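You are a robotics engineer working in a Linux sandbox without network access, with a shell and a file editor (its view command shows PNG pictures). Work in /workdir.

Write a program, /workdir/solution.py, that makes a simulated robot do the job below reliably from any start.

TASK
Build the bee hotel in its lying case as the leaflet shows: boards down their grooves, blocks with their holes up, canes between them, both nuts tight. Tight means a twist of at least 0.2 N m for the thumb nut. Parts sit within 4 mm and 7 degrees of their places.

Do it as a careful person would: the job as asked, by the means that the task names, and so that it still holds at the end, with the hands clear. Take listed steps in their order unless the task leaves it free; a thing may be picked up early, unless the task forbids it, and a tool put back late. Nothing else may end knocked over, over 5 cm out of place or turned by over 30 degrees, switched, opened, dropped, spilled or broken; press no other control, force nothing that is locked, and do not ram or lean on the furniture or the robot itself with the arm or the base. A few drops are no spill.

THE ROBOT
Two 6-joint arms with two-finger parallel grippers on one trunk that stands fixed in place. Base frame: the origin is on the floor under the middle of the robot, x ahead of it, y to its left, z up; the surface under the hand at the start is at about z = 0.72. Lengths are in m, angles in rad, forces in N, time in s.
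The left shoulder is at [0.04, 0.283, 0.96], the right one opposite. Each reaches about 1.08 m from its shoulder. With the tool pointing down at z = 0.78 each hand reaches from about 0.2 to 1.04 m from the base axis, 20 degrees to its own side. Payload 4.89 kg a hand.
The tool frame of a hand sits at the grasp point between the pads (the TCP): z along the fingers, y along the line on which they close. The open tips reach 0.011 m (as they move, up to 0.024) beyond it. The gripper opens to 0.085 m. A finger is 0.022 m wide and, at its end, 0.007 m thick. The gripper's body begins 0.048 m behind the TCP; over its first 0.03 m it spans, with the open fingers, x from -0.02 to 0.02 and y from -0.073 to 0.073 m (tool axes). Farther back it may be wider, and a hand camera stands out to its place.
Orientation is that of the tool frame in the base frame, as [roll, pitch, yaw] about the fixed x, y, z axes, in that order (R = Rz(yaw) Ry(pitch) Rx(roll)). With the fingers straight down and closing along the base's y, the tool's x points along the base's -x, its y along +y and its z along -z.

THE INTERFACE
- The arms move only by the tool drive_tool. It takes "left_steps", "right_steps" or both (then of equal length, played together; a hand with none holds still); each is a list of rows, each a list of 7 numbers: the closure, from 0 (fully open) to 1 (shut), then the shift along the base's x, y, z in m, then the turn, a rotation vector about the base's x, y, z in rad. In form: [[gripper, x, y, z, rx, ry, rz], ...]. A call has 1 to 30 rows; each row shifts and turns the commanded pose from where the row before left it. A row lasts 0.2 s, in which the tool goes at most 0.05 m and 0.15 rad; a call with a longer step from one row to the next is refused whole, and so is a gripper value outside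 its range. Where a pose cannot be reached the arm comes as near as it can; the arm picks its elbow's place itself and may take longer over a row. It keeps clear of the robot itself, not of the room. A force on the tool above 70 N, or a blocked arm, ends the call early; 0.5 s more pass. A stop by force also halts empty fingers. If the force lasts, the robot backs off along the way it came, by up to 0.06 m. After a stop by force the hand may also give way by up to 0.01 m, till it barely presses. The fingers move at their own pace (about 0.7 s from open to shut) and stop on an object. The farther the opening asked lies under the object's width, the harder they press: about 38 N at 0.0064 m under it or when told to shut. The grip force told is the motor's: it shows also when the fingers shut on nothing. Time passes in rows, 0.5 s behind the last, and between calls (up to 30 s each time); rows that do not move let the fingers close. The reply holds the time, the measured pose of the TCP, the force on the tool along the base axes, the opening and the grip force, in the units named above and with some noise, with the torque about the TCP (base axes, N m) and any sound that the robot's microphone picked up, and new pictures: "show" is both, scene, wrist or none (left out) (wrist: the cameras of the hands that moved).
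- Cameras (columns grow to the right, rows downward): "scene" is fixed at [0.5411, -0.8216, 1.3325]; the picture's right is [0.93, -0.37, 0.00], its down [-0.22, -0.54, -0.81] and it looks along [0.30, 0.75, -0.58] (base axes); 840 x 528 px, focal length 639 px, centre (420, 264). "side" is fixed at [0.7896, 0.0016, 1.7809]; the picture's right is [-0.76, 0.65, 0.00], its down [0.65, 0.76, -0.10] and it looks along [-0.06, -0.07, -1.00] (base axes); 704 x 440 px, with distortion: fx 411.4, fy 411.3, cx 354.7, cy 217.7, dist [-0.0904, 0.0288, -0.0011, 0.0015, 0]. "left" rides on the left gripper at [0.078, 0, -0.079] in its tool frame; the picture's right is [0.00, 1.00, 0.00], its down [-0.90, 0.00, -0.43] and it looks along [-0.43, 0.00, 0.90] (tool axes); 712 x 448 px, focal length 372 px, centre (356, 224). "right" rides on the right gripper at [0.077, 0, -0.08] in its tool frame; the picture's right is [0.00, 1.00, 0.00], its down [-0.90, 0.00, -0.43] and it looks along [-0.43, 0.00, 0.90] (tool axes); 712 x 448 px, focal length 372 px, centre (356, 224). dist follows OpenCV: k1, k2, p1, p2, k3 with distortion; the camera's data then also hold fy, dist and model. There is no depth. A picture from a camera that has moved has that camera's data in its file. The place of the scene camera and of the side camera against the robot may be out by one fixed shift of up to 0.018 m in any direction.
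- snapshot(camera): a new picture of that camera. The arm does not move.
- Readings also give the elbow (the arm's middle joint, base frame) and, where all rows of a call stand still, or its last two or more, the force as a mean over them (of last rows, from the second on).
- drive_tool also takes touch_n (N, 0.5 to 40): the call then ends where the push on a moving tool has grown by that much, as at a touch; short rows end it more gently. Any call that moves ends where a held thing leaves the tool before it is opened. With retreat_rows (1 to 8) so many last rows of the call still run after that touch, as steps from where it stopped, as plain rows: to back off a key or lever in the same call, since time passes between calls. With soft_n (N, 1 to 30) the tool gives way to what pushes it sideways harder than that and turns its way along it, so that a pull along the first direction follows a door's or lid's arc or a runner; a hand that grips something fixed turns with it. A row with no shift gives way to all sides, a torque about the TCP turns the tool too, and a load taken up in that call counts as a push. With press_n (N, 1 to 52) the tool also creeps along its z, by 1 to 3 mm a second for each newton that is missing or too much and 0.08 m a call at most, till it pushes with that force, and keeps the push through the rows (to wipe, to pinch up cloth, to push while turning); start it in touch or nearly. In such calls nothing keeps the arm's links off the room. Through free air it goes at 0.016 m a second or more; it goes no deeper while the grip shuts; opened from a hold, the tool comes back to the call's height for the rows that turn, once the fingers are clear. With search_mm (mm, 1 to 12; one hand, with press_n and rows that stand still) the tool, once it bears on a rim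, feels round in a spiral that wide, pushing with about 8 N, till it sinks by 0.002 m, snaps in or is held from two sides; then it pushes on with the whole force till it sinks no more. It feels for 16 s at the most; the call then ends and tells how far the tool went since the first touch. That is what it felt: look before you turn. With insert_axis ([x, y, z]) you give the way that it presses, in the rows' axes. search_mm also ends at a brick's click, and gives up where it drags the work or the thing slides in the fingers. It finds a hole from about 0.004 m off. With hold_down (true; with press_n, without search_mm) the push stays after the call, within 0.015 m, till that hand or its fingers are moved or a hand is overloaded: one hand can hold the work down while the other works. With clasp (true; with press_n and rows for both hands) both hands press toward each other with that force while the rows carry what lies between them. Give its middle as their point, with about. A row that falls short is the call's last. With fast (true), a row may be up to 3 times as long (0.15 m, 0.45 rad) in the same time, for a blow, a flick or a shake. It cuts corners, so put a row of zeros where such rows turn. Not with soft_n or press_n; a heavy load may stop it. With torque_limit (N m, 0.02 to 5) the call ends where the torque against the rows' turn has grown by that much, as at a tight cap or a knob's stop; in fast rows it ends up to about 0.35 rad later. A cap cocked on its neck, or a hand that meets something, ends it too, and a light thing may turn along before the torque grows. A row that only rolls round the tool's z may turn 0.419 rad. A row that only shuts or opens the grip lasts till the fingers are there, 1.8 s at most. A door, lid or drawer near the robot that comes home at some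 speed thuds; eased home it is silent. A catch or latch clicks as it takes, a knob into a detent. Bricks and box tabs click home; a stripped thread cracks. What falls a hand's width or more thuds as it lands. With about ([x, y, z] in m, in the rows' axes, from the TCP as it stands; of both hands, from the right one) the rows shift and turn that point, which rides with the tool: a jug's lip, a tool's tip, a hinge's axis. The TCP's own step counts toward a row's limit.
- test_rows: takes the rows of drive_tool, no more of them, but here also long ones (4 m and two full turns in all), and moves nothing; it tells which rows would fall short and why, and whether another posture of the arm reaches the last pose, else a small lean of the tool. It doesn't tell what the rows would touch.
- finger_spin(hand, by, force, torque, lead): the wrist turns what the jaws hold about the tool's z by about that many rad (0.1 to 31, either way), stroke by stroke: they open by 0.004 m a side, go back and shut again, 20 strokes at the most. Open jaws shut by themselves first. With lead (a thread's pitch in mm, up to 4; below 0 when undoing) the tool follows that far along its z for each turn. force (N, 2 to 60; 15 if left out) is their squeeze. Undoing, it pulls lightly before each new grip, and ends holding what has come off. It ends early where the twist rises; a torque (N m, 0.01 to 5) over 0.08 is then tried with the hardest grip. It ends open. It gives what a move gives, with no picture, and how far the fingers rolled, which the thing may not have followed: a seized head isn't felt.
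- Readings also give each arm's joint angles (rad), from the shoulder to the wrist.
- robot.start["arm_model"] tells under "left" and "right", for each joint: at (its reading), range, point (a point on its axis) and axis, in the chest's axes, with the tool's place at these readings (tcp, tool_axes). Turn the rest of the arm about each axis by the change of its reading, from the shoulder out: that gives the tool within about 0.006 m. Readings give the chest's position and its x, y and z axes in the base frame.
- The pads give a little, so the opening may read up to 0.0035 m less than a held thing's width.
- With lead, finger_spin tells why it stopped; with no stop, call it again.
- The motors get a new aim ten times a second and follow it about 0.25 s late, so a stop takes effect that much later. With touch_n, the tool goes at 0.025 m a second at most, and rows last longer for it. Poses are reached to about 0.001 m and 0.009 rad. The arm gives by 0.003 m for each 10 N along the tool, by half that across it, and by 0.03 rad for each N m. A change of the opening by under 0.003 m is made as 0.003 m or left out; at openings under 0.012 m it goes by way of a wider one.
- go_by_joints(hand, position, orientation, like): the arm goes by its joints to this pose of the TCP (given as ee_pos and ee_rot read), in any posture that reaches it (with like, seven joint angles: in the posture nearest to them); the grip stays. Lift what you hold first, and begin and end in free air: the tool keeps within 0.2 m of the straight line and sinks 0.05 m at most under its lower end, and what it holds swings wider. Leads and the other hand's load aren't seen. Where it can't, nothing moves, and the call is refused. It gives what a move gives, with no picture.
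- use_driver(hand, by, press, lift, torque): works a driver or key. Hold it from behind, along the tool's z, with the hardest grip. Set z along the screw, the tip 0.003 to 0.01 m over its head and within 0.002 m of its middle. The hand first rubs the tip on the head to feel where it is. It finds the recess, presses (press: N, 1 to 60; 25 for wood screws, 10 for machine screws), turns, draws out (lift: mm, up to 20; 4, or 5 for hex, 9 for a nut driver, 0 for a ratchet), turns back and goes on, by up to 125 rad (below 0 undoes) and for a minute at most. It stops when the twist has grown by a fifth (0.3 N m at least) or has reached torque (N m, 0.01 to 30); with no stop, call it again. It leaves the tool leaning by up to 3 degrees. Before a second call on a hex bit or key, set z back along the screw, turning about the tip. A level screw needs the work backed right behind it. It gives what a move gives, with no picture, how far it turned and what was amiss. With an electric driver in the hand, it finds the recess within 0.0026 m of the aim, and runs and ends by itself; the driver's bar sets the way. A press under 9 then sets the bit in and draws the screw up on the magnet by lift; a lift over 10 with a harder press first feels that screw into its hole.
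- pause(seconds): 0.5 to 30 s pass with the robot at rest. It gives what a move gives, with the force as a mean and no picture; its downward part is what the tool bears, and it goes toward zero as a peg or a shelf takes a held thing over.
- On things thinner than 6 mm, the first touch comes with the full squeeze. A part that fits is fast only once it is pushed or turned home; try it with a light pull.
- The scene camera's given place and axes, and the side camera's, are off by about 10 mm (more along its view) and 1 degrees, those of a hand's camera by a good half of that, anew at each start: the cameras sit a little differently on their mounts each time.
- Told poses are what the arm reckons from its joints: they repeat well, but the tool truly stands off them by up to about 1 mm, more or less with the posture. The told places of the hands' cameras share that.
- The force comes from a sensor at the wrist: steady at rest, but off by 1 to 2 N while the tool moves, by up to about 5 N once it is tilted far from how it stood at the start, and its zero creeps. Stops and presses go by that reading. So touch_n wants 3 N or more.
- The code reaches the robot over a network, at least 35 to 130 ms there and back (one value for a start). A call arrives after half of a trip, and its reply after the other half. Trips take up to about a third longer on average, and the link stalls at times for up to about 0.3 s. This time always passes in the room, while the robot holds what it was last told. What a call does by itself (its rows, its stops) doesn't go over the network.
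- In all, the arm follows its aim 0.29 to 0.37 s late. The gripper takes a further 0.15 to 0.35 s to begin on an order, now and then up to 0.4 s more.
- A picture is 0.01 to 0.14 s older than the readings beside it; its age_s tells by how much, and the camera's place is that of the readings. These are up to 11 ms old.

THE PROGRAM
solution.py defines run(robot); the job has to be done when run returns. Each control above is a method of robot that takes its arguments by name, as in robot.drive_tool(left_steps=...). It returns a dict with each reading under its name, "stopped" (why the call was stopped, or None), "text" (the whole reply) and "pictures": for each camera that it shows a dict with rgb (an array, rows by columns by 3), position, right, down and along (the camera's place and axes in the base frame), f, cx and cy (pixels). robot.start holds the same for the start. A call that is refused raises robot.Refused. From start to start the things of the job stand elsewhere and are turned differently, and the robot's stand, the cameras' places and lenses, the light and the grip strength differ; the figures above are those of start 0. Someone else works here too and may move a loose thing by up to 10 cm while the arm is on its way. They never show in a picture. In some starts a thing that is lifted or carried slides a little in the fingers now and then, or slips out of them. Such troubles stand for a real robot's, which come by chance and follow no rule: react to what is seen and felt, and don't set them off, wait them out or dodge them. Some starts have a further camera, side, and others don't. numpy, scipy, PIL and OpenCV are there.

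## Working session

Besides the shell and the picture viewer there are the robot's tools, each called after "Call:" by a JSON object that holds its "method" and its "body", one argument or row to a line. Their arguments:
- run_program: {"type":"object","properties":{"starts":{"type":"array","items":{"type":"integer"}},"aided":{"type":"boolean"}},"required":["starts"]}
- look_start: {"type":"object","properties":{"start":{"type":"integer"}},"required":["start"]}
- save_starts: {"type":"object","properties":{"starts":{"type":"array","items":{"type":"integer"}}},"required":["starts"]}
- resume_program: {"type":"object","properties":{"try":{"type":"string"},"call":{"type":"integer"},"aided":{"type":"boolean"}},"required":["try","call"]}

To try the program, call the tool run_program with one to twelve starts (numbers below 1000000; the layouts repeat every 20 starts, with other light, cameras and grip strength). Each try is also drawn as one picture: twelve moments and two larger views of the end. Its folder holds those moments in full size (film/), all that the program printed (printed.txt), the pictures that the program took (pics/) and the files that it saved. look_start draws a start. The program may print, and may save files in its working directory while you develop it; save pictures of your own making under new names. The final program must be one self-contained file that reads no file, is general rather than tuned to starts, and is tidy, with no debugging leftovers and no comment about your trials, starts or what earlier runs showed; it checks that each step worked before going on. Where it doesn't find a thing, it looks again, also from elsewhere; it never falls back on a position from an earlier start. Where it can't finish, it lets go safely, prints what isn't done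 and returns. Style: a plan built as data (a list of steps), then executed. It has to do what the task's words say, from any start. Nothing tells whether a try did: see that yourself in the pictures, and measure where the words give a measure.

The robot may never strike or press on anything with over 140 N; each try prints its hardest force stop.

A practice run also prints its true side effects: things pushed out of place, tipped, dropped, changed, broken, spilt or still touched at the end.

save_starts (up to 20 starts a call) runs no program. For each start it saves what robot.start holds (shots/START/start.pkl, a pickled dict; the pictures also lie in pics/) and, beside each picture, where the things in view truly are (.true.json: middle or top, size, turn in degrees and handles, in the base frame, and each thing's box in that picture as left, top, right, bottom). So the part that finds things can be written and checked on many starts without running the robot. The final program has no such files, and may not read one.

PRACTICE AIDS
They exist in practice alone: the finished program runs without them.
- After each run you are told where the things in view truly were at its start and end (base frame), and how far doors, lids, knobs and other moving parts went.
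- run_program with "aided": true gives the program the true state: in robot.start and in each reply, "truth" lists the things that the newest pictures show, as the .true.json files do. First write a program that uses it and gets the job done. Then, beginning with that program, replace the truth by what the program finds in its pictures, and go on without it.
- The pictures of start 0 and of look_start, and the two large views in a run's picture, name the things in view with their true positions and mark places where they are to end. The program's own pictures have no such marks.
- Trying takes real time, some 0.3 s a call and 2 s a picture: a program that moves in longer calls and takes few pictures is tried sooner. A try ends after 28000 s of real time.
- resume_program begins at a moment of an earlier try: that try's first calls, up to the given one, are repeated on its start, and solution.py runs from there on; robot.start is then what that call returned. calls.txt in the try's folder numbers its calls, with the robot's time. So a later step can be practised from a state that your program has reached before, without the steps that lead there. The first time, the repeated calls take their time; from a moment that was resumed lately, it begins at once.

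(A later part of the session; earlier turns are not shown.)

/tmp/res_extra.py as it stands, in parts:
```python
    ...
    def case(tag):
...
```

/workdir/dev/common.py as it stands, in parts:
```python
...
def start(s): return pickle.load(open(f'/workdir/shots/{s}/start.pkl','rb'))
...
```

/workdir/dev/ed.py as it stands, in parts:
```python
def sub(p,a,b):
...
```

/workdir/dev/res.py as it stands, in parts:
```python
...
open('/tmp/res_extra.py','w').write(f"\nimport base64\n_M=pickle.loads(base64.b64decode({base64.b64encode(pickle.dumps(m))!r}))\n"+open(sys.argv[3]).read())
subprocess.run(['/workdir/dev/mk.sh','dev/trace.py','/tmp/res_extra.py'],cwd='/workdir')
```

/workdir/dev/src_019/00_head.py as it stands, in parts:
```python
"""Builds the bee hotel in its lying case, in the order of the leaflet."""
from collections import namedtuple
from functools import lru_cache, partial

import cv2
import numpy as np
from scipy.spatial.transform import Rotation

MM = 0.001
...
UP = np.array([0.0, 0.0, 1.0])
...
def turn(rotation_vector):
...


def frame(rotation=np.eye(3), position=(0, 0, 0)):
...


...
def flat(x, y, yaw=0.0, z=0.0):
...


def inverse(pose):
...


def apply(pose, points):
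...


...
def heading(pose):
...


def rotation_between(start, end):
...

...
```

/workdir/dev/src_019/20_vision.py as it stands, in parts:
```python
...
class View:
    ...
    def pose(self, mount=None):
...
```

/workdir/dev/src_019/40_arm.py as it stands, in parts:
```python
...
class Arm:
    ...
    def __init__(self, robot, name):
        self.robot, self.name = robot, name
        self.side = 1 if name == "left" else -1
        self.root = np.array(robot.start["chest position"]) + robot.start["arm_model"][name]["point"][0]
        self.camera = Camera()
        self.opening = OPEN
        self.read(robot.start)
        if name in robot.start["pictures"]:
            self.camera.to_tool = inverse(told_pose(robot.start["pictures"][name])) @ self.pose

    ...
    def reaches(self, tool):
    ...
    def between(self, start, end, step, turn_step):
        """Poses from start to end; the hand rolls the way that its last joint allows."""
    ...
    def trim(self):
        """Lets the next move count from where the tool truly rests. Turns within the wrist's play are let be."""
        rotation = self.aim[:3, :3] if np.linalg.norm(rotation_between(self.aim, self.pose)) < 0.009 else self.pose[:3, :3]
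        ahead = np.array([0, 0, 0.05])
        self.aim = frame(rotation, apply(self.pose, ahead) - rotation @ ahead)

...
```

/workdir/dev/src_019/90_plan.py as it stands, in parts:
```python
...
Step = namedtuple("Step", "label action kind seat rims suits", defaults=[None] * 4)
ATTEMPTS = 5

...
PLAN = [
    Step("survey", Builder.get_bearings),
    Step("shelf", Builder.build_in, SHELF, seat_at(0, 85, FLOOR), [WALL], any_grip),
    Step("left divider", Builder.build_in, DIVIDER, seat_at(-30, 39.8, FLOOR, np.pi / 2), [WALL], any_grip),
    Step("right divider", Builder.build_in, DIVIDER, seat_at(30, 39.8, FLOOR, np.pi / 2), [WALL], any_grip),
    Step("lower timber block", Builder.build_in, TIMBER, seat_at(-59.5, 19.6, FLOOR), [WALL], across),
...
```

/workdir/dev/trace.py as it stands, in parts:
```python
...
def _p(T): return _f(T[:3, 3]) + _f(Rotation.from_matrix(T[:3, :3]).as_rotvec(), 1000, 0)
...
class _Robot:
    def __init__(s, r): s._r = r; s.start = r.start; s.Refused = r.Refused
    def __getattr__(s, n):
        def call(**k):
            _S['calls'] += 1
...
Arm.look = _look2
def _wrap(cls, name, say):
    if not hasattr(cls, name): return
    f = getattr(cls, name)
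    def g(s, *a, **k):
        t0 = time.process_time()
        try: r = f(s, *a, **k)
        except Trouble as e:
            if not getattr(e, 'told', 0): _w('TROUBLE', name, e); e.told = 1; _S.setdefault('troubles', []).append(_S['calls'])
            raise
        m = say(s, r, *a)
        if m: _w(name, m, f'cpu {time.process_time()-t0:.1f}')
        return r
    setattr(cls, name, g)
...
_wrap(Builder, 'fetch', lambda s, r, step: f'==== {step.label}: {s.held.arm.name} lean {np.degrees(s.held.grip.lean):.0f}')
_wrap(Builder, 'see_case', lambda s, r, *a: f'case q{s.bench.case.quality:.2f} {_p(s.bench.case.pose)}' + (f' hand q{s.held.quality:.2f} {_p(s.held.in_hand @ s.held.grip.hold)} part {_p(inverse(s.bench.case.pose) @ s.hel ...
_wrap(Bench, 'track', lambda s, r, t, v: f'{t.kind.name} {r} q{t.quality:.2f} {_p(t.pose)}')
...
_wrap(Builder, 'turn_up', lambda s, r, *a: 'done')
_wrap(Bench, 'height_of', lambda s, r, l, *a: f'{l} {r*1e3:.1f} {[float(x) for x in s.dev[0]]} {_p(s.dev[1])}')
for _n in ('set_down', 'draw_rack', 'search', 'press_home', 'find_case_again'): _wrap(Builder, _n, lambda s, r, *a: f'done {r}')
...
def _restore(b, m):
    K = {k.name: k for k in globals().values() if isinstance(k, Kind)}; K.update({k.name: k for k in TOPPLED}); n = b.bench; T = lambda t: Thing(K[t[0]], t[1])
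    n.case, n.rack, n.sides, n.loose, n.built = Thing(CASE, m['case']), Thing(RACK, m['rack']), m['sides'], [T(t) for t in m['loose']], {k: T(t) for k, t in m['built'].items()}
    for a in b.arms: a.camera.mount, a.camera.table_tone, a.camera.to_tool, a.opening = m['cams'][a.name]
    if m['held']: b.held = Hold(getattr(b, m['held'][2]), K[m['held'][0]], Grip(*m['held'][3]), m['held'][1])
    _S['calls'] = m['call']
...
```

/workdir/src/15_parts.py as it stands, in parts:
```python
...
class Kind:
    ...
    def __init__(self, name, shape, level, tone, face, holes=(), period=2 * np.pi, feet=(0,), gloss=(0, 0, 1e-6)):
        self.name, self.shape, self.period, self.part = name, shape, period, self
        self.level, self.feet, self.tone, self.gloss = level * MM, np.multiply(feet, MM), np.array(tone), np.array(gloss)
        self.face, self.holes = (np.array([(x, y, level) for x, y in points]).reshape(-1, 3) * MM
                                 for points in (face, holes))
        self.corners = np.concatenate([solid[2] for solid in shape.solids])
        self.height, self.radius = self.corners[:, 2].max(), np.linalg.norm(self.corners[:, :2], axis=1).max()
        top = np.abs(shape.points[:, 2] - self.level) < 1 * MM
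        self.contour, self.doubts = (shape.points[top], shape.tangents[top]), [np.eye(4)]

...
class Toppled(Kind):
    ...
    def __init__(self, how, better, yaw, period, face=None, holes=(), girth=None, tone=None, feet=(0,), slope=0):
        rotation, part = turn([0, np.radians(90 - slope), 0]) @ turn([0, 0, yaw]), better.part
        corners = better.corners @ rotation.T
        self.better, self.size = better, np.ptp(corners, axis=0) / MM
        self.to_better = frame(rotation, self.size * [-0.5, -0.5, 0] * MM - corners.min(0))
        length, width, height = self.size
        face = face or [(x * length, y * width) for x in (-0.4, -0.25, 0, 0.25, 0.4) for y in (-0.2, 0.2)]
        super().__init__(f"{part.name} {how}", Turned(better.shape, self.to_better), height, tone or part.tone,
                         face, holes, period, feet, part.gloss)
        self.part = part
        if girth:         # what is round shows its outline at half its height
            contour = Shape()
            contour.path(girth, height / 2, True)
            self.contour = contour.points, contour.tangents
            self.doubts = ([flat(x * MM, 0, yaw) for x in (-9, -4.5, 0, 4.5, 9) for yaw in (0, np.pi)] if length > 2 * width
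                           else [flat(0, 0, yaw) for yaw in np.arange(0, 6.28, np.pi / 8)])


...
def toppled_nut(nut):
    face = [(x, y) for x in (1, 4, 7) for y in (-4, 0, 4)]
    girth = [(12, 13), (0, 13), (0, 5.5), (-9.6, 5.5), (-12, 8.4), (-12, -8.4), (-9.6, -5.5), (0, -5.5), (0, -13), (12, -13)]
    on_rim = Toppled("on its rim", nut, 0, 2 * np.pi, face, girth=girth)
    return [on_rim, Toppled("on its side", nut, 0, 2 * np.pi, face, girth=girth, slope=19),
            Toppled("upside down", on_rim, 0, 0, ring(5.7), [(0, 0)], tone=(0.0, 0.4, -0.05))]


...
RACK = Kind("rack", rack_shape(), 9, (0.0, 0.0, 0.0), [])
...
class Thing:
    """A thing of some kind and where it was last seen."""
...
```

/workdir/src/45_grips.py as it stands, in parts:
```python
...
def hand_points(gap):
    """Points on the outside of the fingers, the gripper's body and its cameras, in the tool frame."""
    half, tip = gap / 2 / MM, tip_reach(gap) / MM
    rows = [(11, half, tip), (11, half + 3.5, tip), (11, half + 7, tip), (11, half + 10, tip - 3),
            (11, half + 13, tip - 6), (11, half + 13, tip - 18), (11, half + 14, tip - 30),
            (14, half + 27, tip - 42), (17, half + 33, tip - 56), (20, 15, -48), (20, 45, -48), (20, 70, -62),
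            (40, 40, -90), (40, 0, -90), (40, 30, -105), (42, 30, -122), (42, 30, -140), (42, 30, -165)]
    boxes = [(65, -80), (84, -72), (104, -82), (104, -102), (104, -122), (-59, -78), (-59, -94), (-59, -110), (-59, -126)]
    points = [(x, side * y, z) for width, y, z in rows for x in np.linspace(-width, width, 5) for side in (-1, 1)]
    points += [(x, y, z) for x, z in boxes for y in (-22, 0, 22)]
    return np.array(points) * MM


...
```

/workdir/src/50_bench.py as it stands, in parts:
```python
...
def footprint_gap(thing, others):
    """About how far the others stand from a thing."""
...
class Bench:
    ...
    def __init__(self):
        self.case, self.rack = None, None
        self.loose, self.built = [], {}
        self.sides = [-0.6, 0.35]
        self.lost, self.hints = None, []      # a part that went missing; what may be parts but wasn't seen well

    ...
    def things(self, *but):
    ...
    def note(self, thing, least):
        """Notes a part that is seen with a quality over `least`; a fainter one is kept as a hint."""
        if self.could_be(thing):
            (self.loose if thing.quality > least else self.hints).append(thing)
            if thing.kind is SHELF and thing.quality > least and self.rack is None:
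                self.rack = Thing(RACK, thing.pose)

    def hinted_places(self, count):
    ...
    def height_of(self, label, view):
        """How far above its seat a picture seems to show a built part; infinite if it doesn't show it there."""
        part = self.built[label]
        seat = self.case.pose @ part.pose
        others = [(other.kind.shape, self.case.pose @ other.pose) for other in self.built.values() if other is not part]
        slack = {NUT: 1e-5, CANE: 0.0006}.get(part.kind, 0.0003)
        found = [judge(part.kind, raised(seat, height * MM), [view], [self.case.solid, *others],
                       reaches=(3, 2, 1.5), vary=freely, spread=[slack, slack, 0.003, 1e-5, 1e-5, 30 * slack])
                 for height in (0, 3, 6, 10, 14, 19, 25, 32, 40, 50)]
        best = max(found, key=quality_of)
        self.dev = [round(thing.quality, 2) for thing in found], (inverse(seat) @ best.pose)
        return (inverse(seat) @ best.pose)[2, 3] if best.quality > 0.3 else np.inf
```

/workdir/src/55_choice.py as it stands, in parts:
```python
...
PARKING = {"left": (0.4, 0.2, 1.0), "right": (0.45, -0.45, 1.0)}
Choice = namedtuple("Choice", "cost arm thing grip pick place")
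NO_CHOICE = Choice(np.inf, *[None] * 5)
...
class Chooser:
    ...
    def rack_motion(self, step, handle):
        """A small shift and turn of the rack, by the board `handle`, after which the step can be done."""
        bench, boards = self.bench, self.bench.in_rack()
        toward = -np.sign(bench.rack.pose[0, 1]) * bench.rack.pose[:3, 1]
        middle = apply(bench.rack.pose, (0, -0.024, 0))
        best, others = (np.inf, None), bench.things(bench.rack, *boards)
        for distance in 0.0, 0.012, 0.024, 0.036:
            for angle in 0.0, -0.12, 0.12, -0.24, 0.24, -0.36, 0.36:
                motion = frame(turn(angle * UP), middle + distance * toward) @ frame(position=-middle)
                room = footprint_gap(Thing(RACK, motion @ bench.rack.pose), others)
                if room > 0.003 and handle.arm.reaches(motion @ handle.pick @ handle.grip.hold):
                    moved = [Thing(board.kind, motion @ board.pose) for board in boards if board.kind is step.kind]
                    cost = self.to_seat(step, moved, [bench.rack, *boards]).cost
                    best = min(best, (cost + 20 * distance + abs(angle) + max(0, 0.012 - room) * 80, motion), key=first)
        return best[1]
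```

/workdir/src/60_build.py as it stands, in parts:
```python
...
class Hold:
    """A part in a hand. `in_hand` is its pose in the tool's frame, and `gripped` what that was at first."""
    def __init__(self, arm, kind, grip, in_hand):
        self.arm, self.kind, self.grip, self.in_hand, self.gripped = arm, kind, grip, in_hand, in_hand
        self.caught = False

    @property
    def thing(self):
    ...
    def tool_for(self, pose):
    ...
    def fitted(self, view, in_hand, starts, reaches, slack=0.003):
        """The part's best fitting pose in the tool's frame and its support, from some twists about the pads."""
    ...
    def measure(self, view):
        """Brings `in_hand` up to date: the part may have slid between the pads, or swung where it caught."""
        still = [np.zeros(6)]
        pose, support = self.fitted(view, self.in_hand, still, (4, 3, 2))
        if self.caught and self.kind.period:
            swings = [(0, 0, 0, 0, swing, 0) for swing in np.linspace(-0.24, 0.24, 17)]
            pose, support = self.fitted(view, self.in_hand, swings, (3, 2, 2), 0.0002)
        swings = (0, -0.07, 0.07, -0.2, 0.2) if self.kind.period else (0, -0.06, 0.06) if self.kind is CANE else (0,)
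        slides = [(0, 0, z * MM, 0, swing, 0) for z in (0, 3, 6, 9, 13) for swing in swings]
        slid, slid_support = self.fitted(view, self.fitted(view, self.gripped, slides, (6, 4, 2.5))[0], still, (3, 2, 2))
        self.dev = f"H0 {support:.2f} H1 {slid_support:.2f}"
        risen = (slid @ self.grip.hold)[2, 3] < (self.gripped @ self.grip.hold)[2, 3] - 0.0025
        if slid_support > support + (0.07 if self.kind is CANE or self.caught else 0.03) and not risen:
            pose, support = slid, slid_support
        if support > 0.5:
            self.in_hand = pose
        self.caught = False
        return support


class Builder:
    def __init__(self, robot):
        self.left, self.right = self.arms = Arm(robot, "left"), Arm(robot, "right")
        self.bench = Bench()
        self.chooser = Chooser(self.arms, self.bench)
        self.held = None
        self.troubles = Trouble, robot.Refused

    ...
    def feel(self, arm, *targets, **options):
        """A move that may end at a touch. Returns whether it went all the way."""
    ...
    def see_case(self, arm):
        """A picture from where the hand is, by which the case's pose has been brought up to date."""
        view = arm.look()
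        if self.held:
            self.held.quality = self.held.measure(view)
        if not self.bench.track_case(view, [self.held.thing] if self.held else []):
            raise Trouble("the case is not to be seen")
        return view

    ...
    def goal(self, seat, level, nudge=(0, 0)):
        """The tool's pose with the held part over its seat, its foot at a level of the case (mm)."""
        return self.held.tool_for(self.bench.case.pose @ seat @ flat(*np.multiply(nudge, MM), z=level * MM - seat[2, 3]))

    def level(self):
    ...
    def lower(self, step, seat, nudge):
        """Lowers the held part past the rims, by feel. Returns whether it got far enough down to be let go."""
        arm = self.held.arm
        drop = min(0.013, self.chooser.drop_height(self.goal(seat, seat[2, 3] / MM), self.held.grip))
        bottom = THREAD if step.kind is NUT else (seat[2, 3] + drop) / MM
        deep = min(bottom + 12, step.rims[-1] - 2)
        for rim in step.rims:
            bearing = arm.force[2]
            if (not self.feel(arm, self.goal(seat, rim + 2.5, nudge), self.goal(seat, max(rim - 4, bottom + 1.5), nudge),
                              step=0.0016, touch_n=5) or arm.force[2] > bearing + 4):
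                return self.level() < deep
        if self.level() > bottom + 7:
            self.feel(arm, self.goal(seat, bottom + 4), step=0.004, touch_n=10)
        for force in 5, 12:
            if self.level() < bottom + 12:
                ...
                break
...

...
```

```bash
cd /workdir/dev && cat > t.py <<'E'
from ed import *
sub('src/00_head.py','''"""Builds the bee hotel in its lying case, in the order of the leaflet."""
''','''"""Builds the bee hotel in its lying case, in the order of the leaflet.

The hand cameras are calibrated on the case, and every thing is found by fitting its edges to their pictures.
Each part is taken after a close look, measured in the hand, lowered into its place by feel and then checked.
PLAN, at the end of the file, lists the steps.
"""
''')
sub('src/15_parts.py','''        self.level, self.feet, self.tone, self.gloss = level * MM, np.multiply(feet, MM), np.array(tone), np.array(gloss)
''','''        self.level, self.feet = level * MM, np.multiply(feet, MM)
        self.tone, self.gloss = np.array(tone), np.array(gloss)
''')
sub('src/15_parts.py','''            self.doubts = ([flat(x * MM, 0, yaw) for x in (-9, -4.5, 0, 4.5, 9) for yaw in (0, np.pi)] if length > 2 * width
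                           else [flat(0, 0, yaw) for yaw in np.arange(0, 6.28, np.pi / 8)])
''','''            self.doubts = ([flat(x * MM, 0, yaw) for x in (-9, -4.5, 0, 4.5, 9) for yaw in (0, np.pi)]
                           if length > 2 * width else [flat(0, 0, yaw) for yaw in np.arange(0, 6.28, np.pi / 8)])
''')
sub('src/15_parts.py','''    girth = [(12, 13), (0, 13), (0, 5.5), (-9.6, 5.5), (-12, 8.4), (-12, -8.4), (-9.6, -5.5), (0, -5.5), (0, -13), (12, -13)]
''','''    half = [(12, 13), (0, 13), (0, 5.5), (-9.6, 5.5), (-12, 8.4)]
    girth = half + [(x, -y) for x, y in half[::-1]]
''')
sub('src/40_arm.py','''        rotation = self.aim[:3, :3] if np.linalg.norm(rotation_between(self.aim, self.pose)) < 0.009 else self.pose[:3, :3]
        ahead = np.array([0, 0, 0.05])
''','''        in_play = np.linalg.norm(rotation_between(self.aim, self.pose)) < 0.009
        rotation, ahead = (self.aim if in_play else self.pose)[:3, :3], np.array([0, 0, 0.05])
''')
sub('src/40_arm.py','''        if name in robot.start["pictures"]:
            self.camera.to_tool''','''        self.camera.to_tool''')
sub('src/45_grips.py','''    boxes = [(65, -80), (84, -72), (104, -82), (104, -102), (104, -122), (-59, -78), (-59, -94), (-59, -110), (-59, -126)]
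''','''    boxes = [(65, -80), (84, -72), *((x, z) for x in (104, -59) for z in (-80, -95, -110, -125))]
''')
sub('src/50_bench.py','''        self.dev = [round(thing.quality, 2) for thing in found], (inverse(seat) @ best.pose)
''','')
sub('src/60_build.py','''        slid, slid_support = self.fitted(view, self.fitted(view, self.gripped, slides, (6, 4, 2.5))[0], still, (3, 2, 2))
        self.dev = f"H0 {support:.2f} H1 {slid_support:.2f}"
''','''        slid = self.fitted(view, self.gripped, slides, (6, 4, 2.5))[0]
        slid, slid_support = self.fitted(view, slid, still, (3, 2, 2))
''')
sub('src/60_build.py','''        self.caught = False
        return support
''','''        self.caught = False
''')
sub('src/60_build.py','self.held.quality = self.held.measure(view)','self.held.measure(view)')
sub('src/60_build.py','''        return self.held.tool_for(self.bench.case.pose @ seat @ flat(*np.multiply(nudge, MM), z=level * MM - seat[2, 3]))
''','''        over = seat @ flat(*np.multiply(nudge, MM), z=level * MM - seat[2, 3])
        return self.held.tool_for(self.bench.case.pose @ over)
''')
sub('src/60_build.py','''            bearing = arm.force[2]
            if (not self.feel(arm, self.goal(seat, rim + 2.5, nudge), self.goal(seat, max(rim - 4, bottom + 1.5), nudge),
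                              step=0.0016, touch_n=5) or arm.force[2] > bearing + 4):
''','''            bearing = arm.force[2]
            way = self.goal(seat, rim + 2.5, nudge), self.goal(seat, max(rim - 4, bottom + 1.5), nudge)
            if not self.feel(arm, *way, step=0.0016, touch_n=5) or arm.force[2] > bearing + 4:
''')
sub('src/60_build.py','self.troubles = Trouble, robot.Refused','self.troubles = Trouble, robot.Refused, ValueError, cv2.error')
sub('src/50_bench.py','''        self.case, self.rack = None, None
''','''        self.case, self.rack, self.rack_home = None, None, None
''')
sub('src/50_bench.py','''                self.rack = Thing(RACK, thing.pose)
''','''                self.rack, self.rack_home = Thing(RACK, thing.pose), thing.pose
''')
between('src/55_choice.py','''        middle = apply(bench.rack.pose, (0, -0.024, 0))
''','''                    moved = [Thing''','''        middle = apply(bench.rack.pose, RACK_MIDDLE)
        best, others = (np.inf, None), bench.things(bench.rack, *boards)
        for distance in 0.0, 0.012, 0.024, 0.036:
            for angle in 0.0, -0.12, 0.12, -0.24, 0.24, -0.36, 0.36:
                motion = frame(turn(angle * UP), middle + distance * toward) @ frame(position=-middle)
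                room = footprint_gap(Thing(RACK, motion @ bench.rack.pose), others)
                astray = inverse(bench.rack_home) @ motion @ bench.rack.pose
                if (np.linalg.norm(apply(astray, RACK_MIDDLE) - RACK_MIDDLE) < 0.04 and abs(heading(astray)) < 0.42
                        and room > 0.003 and handle.arm.reaches(motion @ handle.pick @ handle.grip.hold)):
''')
sub('src/55_choice.py','''Choice = namedtuple''','''RACK_MIDDLE = (0, -0.024, 0)
Choice = namedtuple''')
sub('src/55_choice.py','''        """A small shift and turn of the rack, by the board `handle`, after which the step can be done."""''','''        """A shift and turn of the rack, by the board `handle`, that lets the step be done and keeps it near home."""''')
sub('dev/trace.py',"""def __init__(s, r): s._r = r; s.start = r.start; s.Refused = r.Refused""","""def __init__(s, r):
        s._r = r; s.start = dict(r.start); s.Refused = r.Refused; fake = dict(right=[1, 0, 0], down=[0, 1, 0], along=[0, 0, 1], position=[0, 0, 0])
        s.start['pictures'] = {'left': fake, 'right': fake, **(r.start.get('pictures') or {})}""")
sub('dev/trace.py',"hand q{s.held.quality:.2f}","hand q{_S.get('sup', 0):.2f}")
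sub('dev/trace.py'," {[float(x) for x in s.dev[0]]} {_p(s.dev[1])}'","'")
sub('dev/trace.py',"def _wrap(cls, name, say):","""_fitted = Hold.fitted
def _fitted2(s, *a):
    r = _fitted(s, *a); _S['sup'] = r[1]; return r
Hold.fitted = _fitted2
def _wrap(cls, name, say):""")
sub('dev/trace.py',"    for a in b.arms: a.camera.mount,","    n.rack_home = m['rack']\n    for a in b.arms: a.camera.mount,")
E
cat ed.py; python t.py; sed -n 132,152p ../src/55_choice.py; grep -n "rack" t2.py
```

```text
def sub(p,a,b):
    p='/workdir/'+p; s=open(p).read(); assert s.count(a)==1,(p,a,s.count(a)); open(p,'w').write(s.replace(a,b))
def between(p,a,b,new):
    p='/workdir/'+p; s=open(p).read(); i=s.index(a); j=s.index(b,i) if b else len(s); open(p,'w').write(s[:i]+new+s[j:])
        return None

    def rack_motion(self, step, handle):
        """A shift and turn of the rack, by the board `handle`, that lets the step be done and keeps it near home."""
        bench, boards = self.bench, self.bench.in_rack()
        toward = -np.sign(bench.rack.pose[0, 1]) * bench.rack.pose[:3, 1]
        middle = apply(bench.rack.pose, RACK_MIDDLE)
        best, others = (np.inf, None), bench.things(bench.rack, *boards)
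        for distance in 0.0, 0.012, 0.024, 0.036:
            for angle in 0.0, -0.12, 0.12, -0.24, 0.24, -0.36, 0.36:
                motion = frame(turn(angle * UP), middle + distance * toward) @ frame(position=-middle)
                room = footprint_gap(Thing(RACK, motion @ bench.rack.pose), others)
                astray = inverse(bench.rack_home) @ motion @ bench.rack.pose
                if (np.linalg.norm(apply(astray, RACK_MIDDLE) - RACK_MIDDLE) < 0.04 and abs(heading(astray)) < 0.42
                        and room > 0.003 and handle.arm.reaches(motion @ handle.pick @ handle.grip.hold)):
                    moved = [Thing(board.kind, motion @ board.pose) for board in boards if board.kind is step.kind]
                    cost = self.to_seat(step, moved, [bench.rack, *boards]).cost
                    best = min(best, (cost + 20 * distance + abs(angle) + max(0, 0.012 - room) * 80, motion), key=first)
        return best[1]


7:    b.rack=Thing(RACK,[t for t in tr if t.kind is SHELF][0].pose); return B
25:                h=C.to_lift([x for x in b.in_rack() if x.kind is not step.kind]); m=C.rack_motion(step,h) if h.arm else None
27:                mid=apply(b.rack.pose,(0,-.024,0)); out.append(f'DRAG{np.linalg.norm(apply(m,mid)-mid)*1e3:.0f}/{np.degrees(heading(m)):.0f}')
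28:                for t in [b.rack,*b.in_rack()]: t.pose=m@t.pose
```

```bash
cd /workdir && sed -i 's/^ATTEMPTS = 5/ATTEMPTS = 7/' src/90_plan.py && sed -i 's/\[0\].pose); return B/[0].pose); b.rack_home=b.rack.pose; return B/' dev/t2.py && (cd dev && python t2.py 1 13 2>&1 | grep -E "^(1|13) ") ; awk '{ if (length($0)>120) print FILENAME": "FNR": "length($0) }' src/*.py; dev/mk.sh dev/trace.py && python -c "import solution" && rm -f log.txt
```

```text
1 DRAG12/21 shel:l15 divi:l20 nut:RELAYl8[0.59 0.03] 8s
13 DRAG0/14 shel:l10 divi:l10 clay:RELAYr8[ 0.59 -0.03] cane:RELAYl0[0.59 0.03] nut:RELAYl8[0.59 0.03] 7s
```

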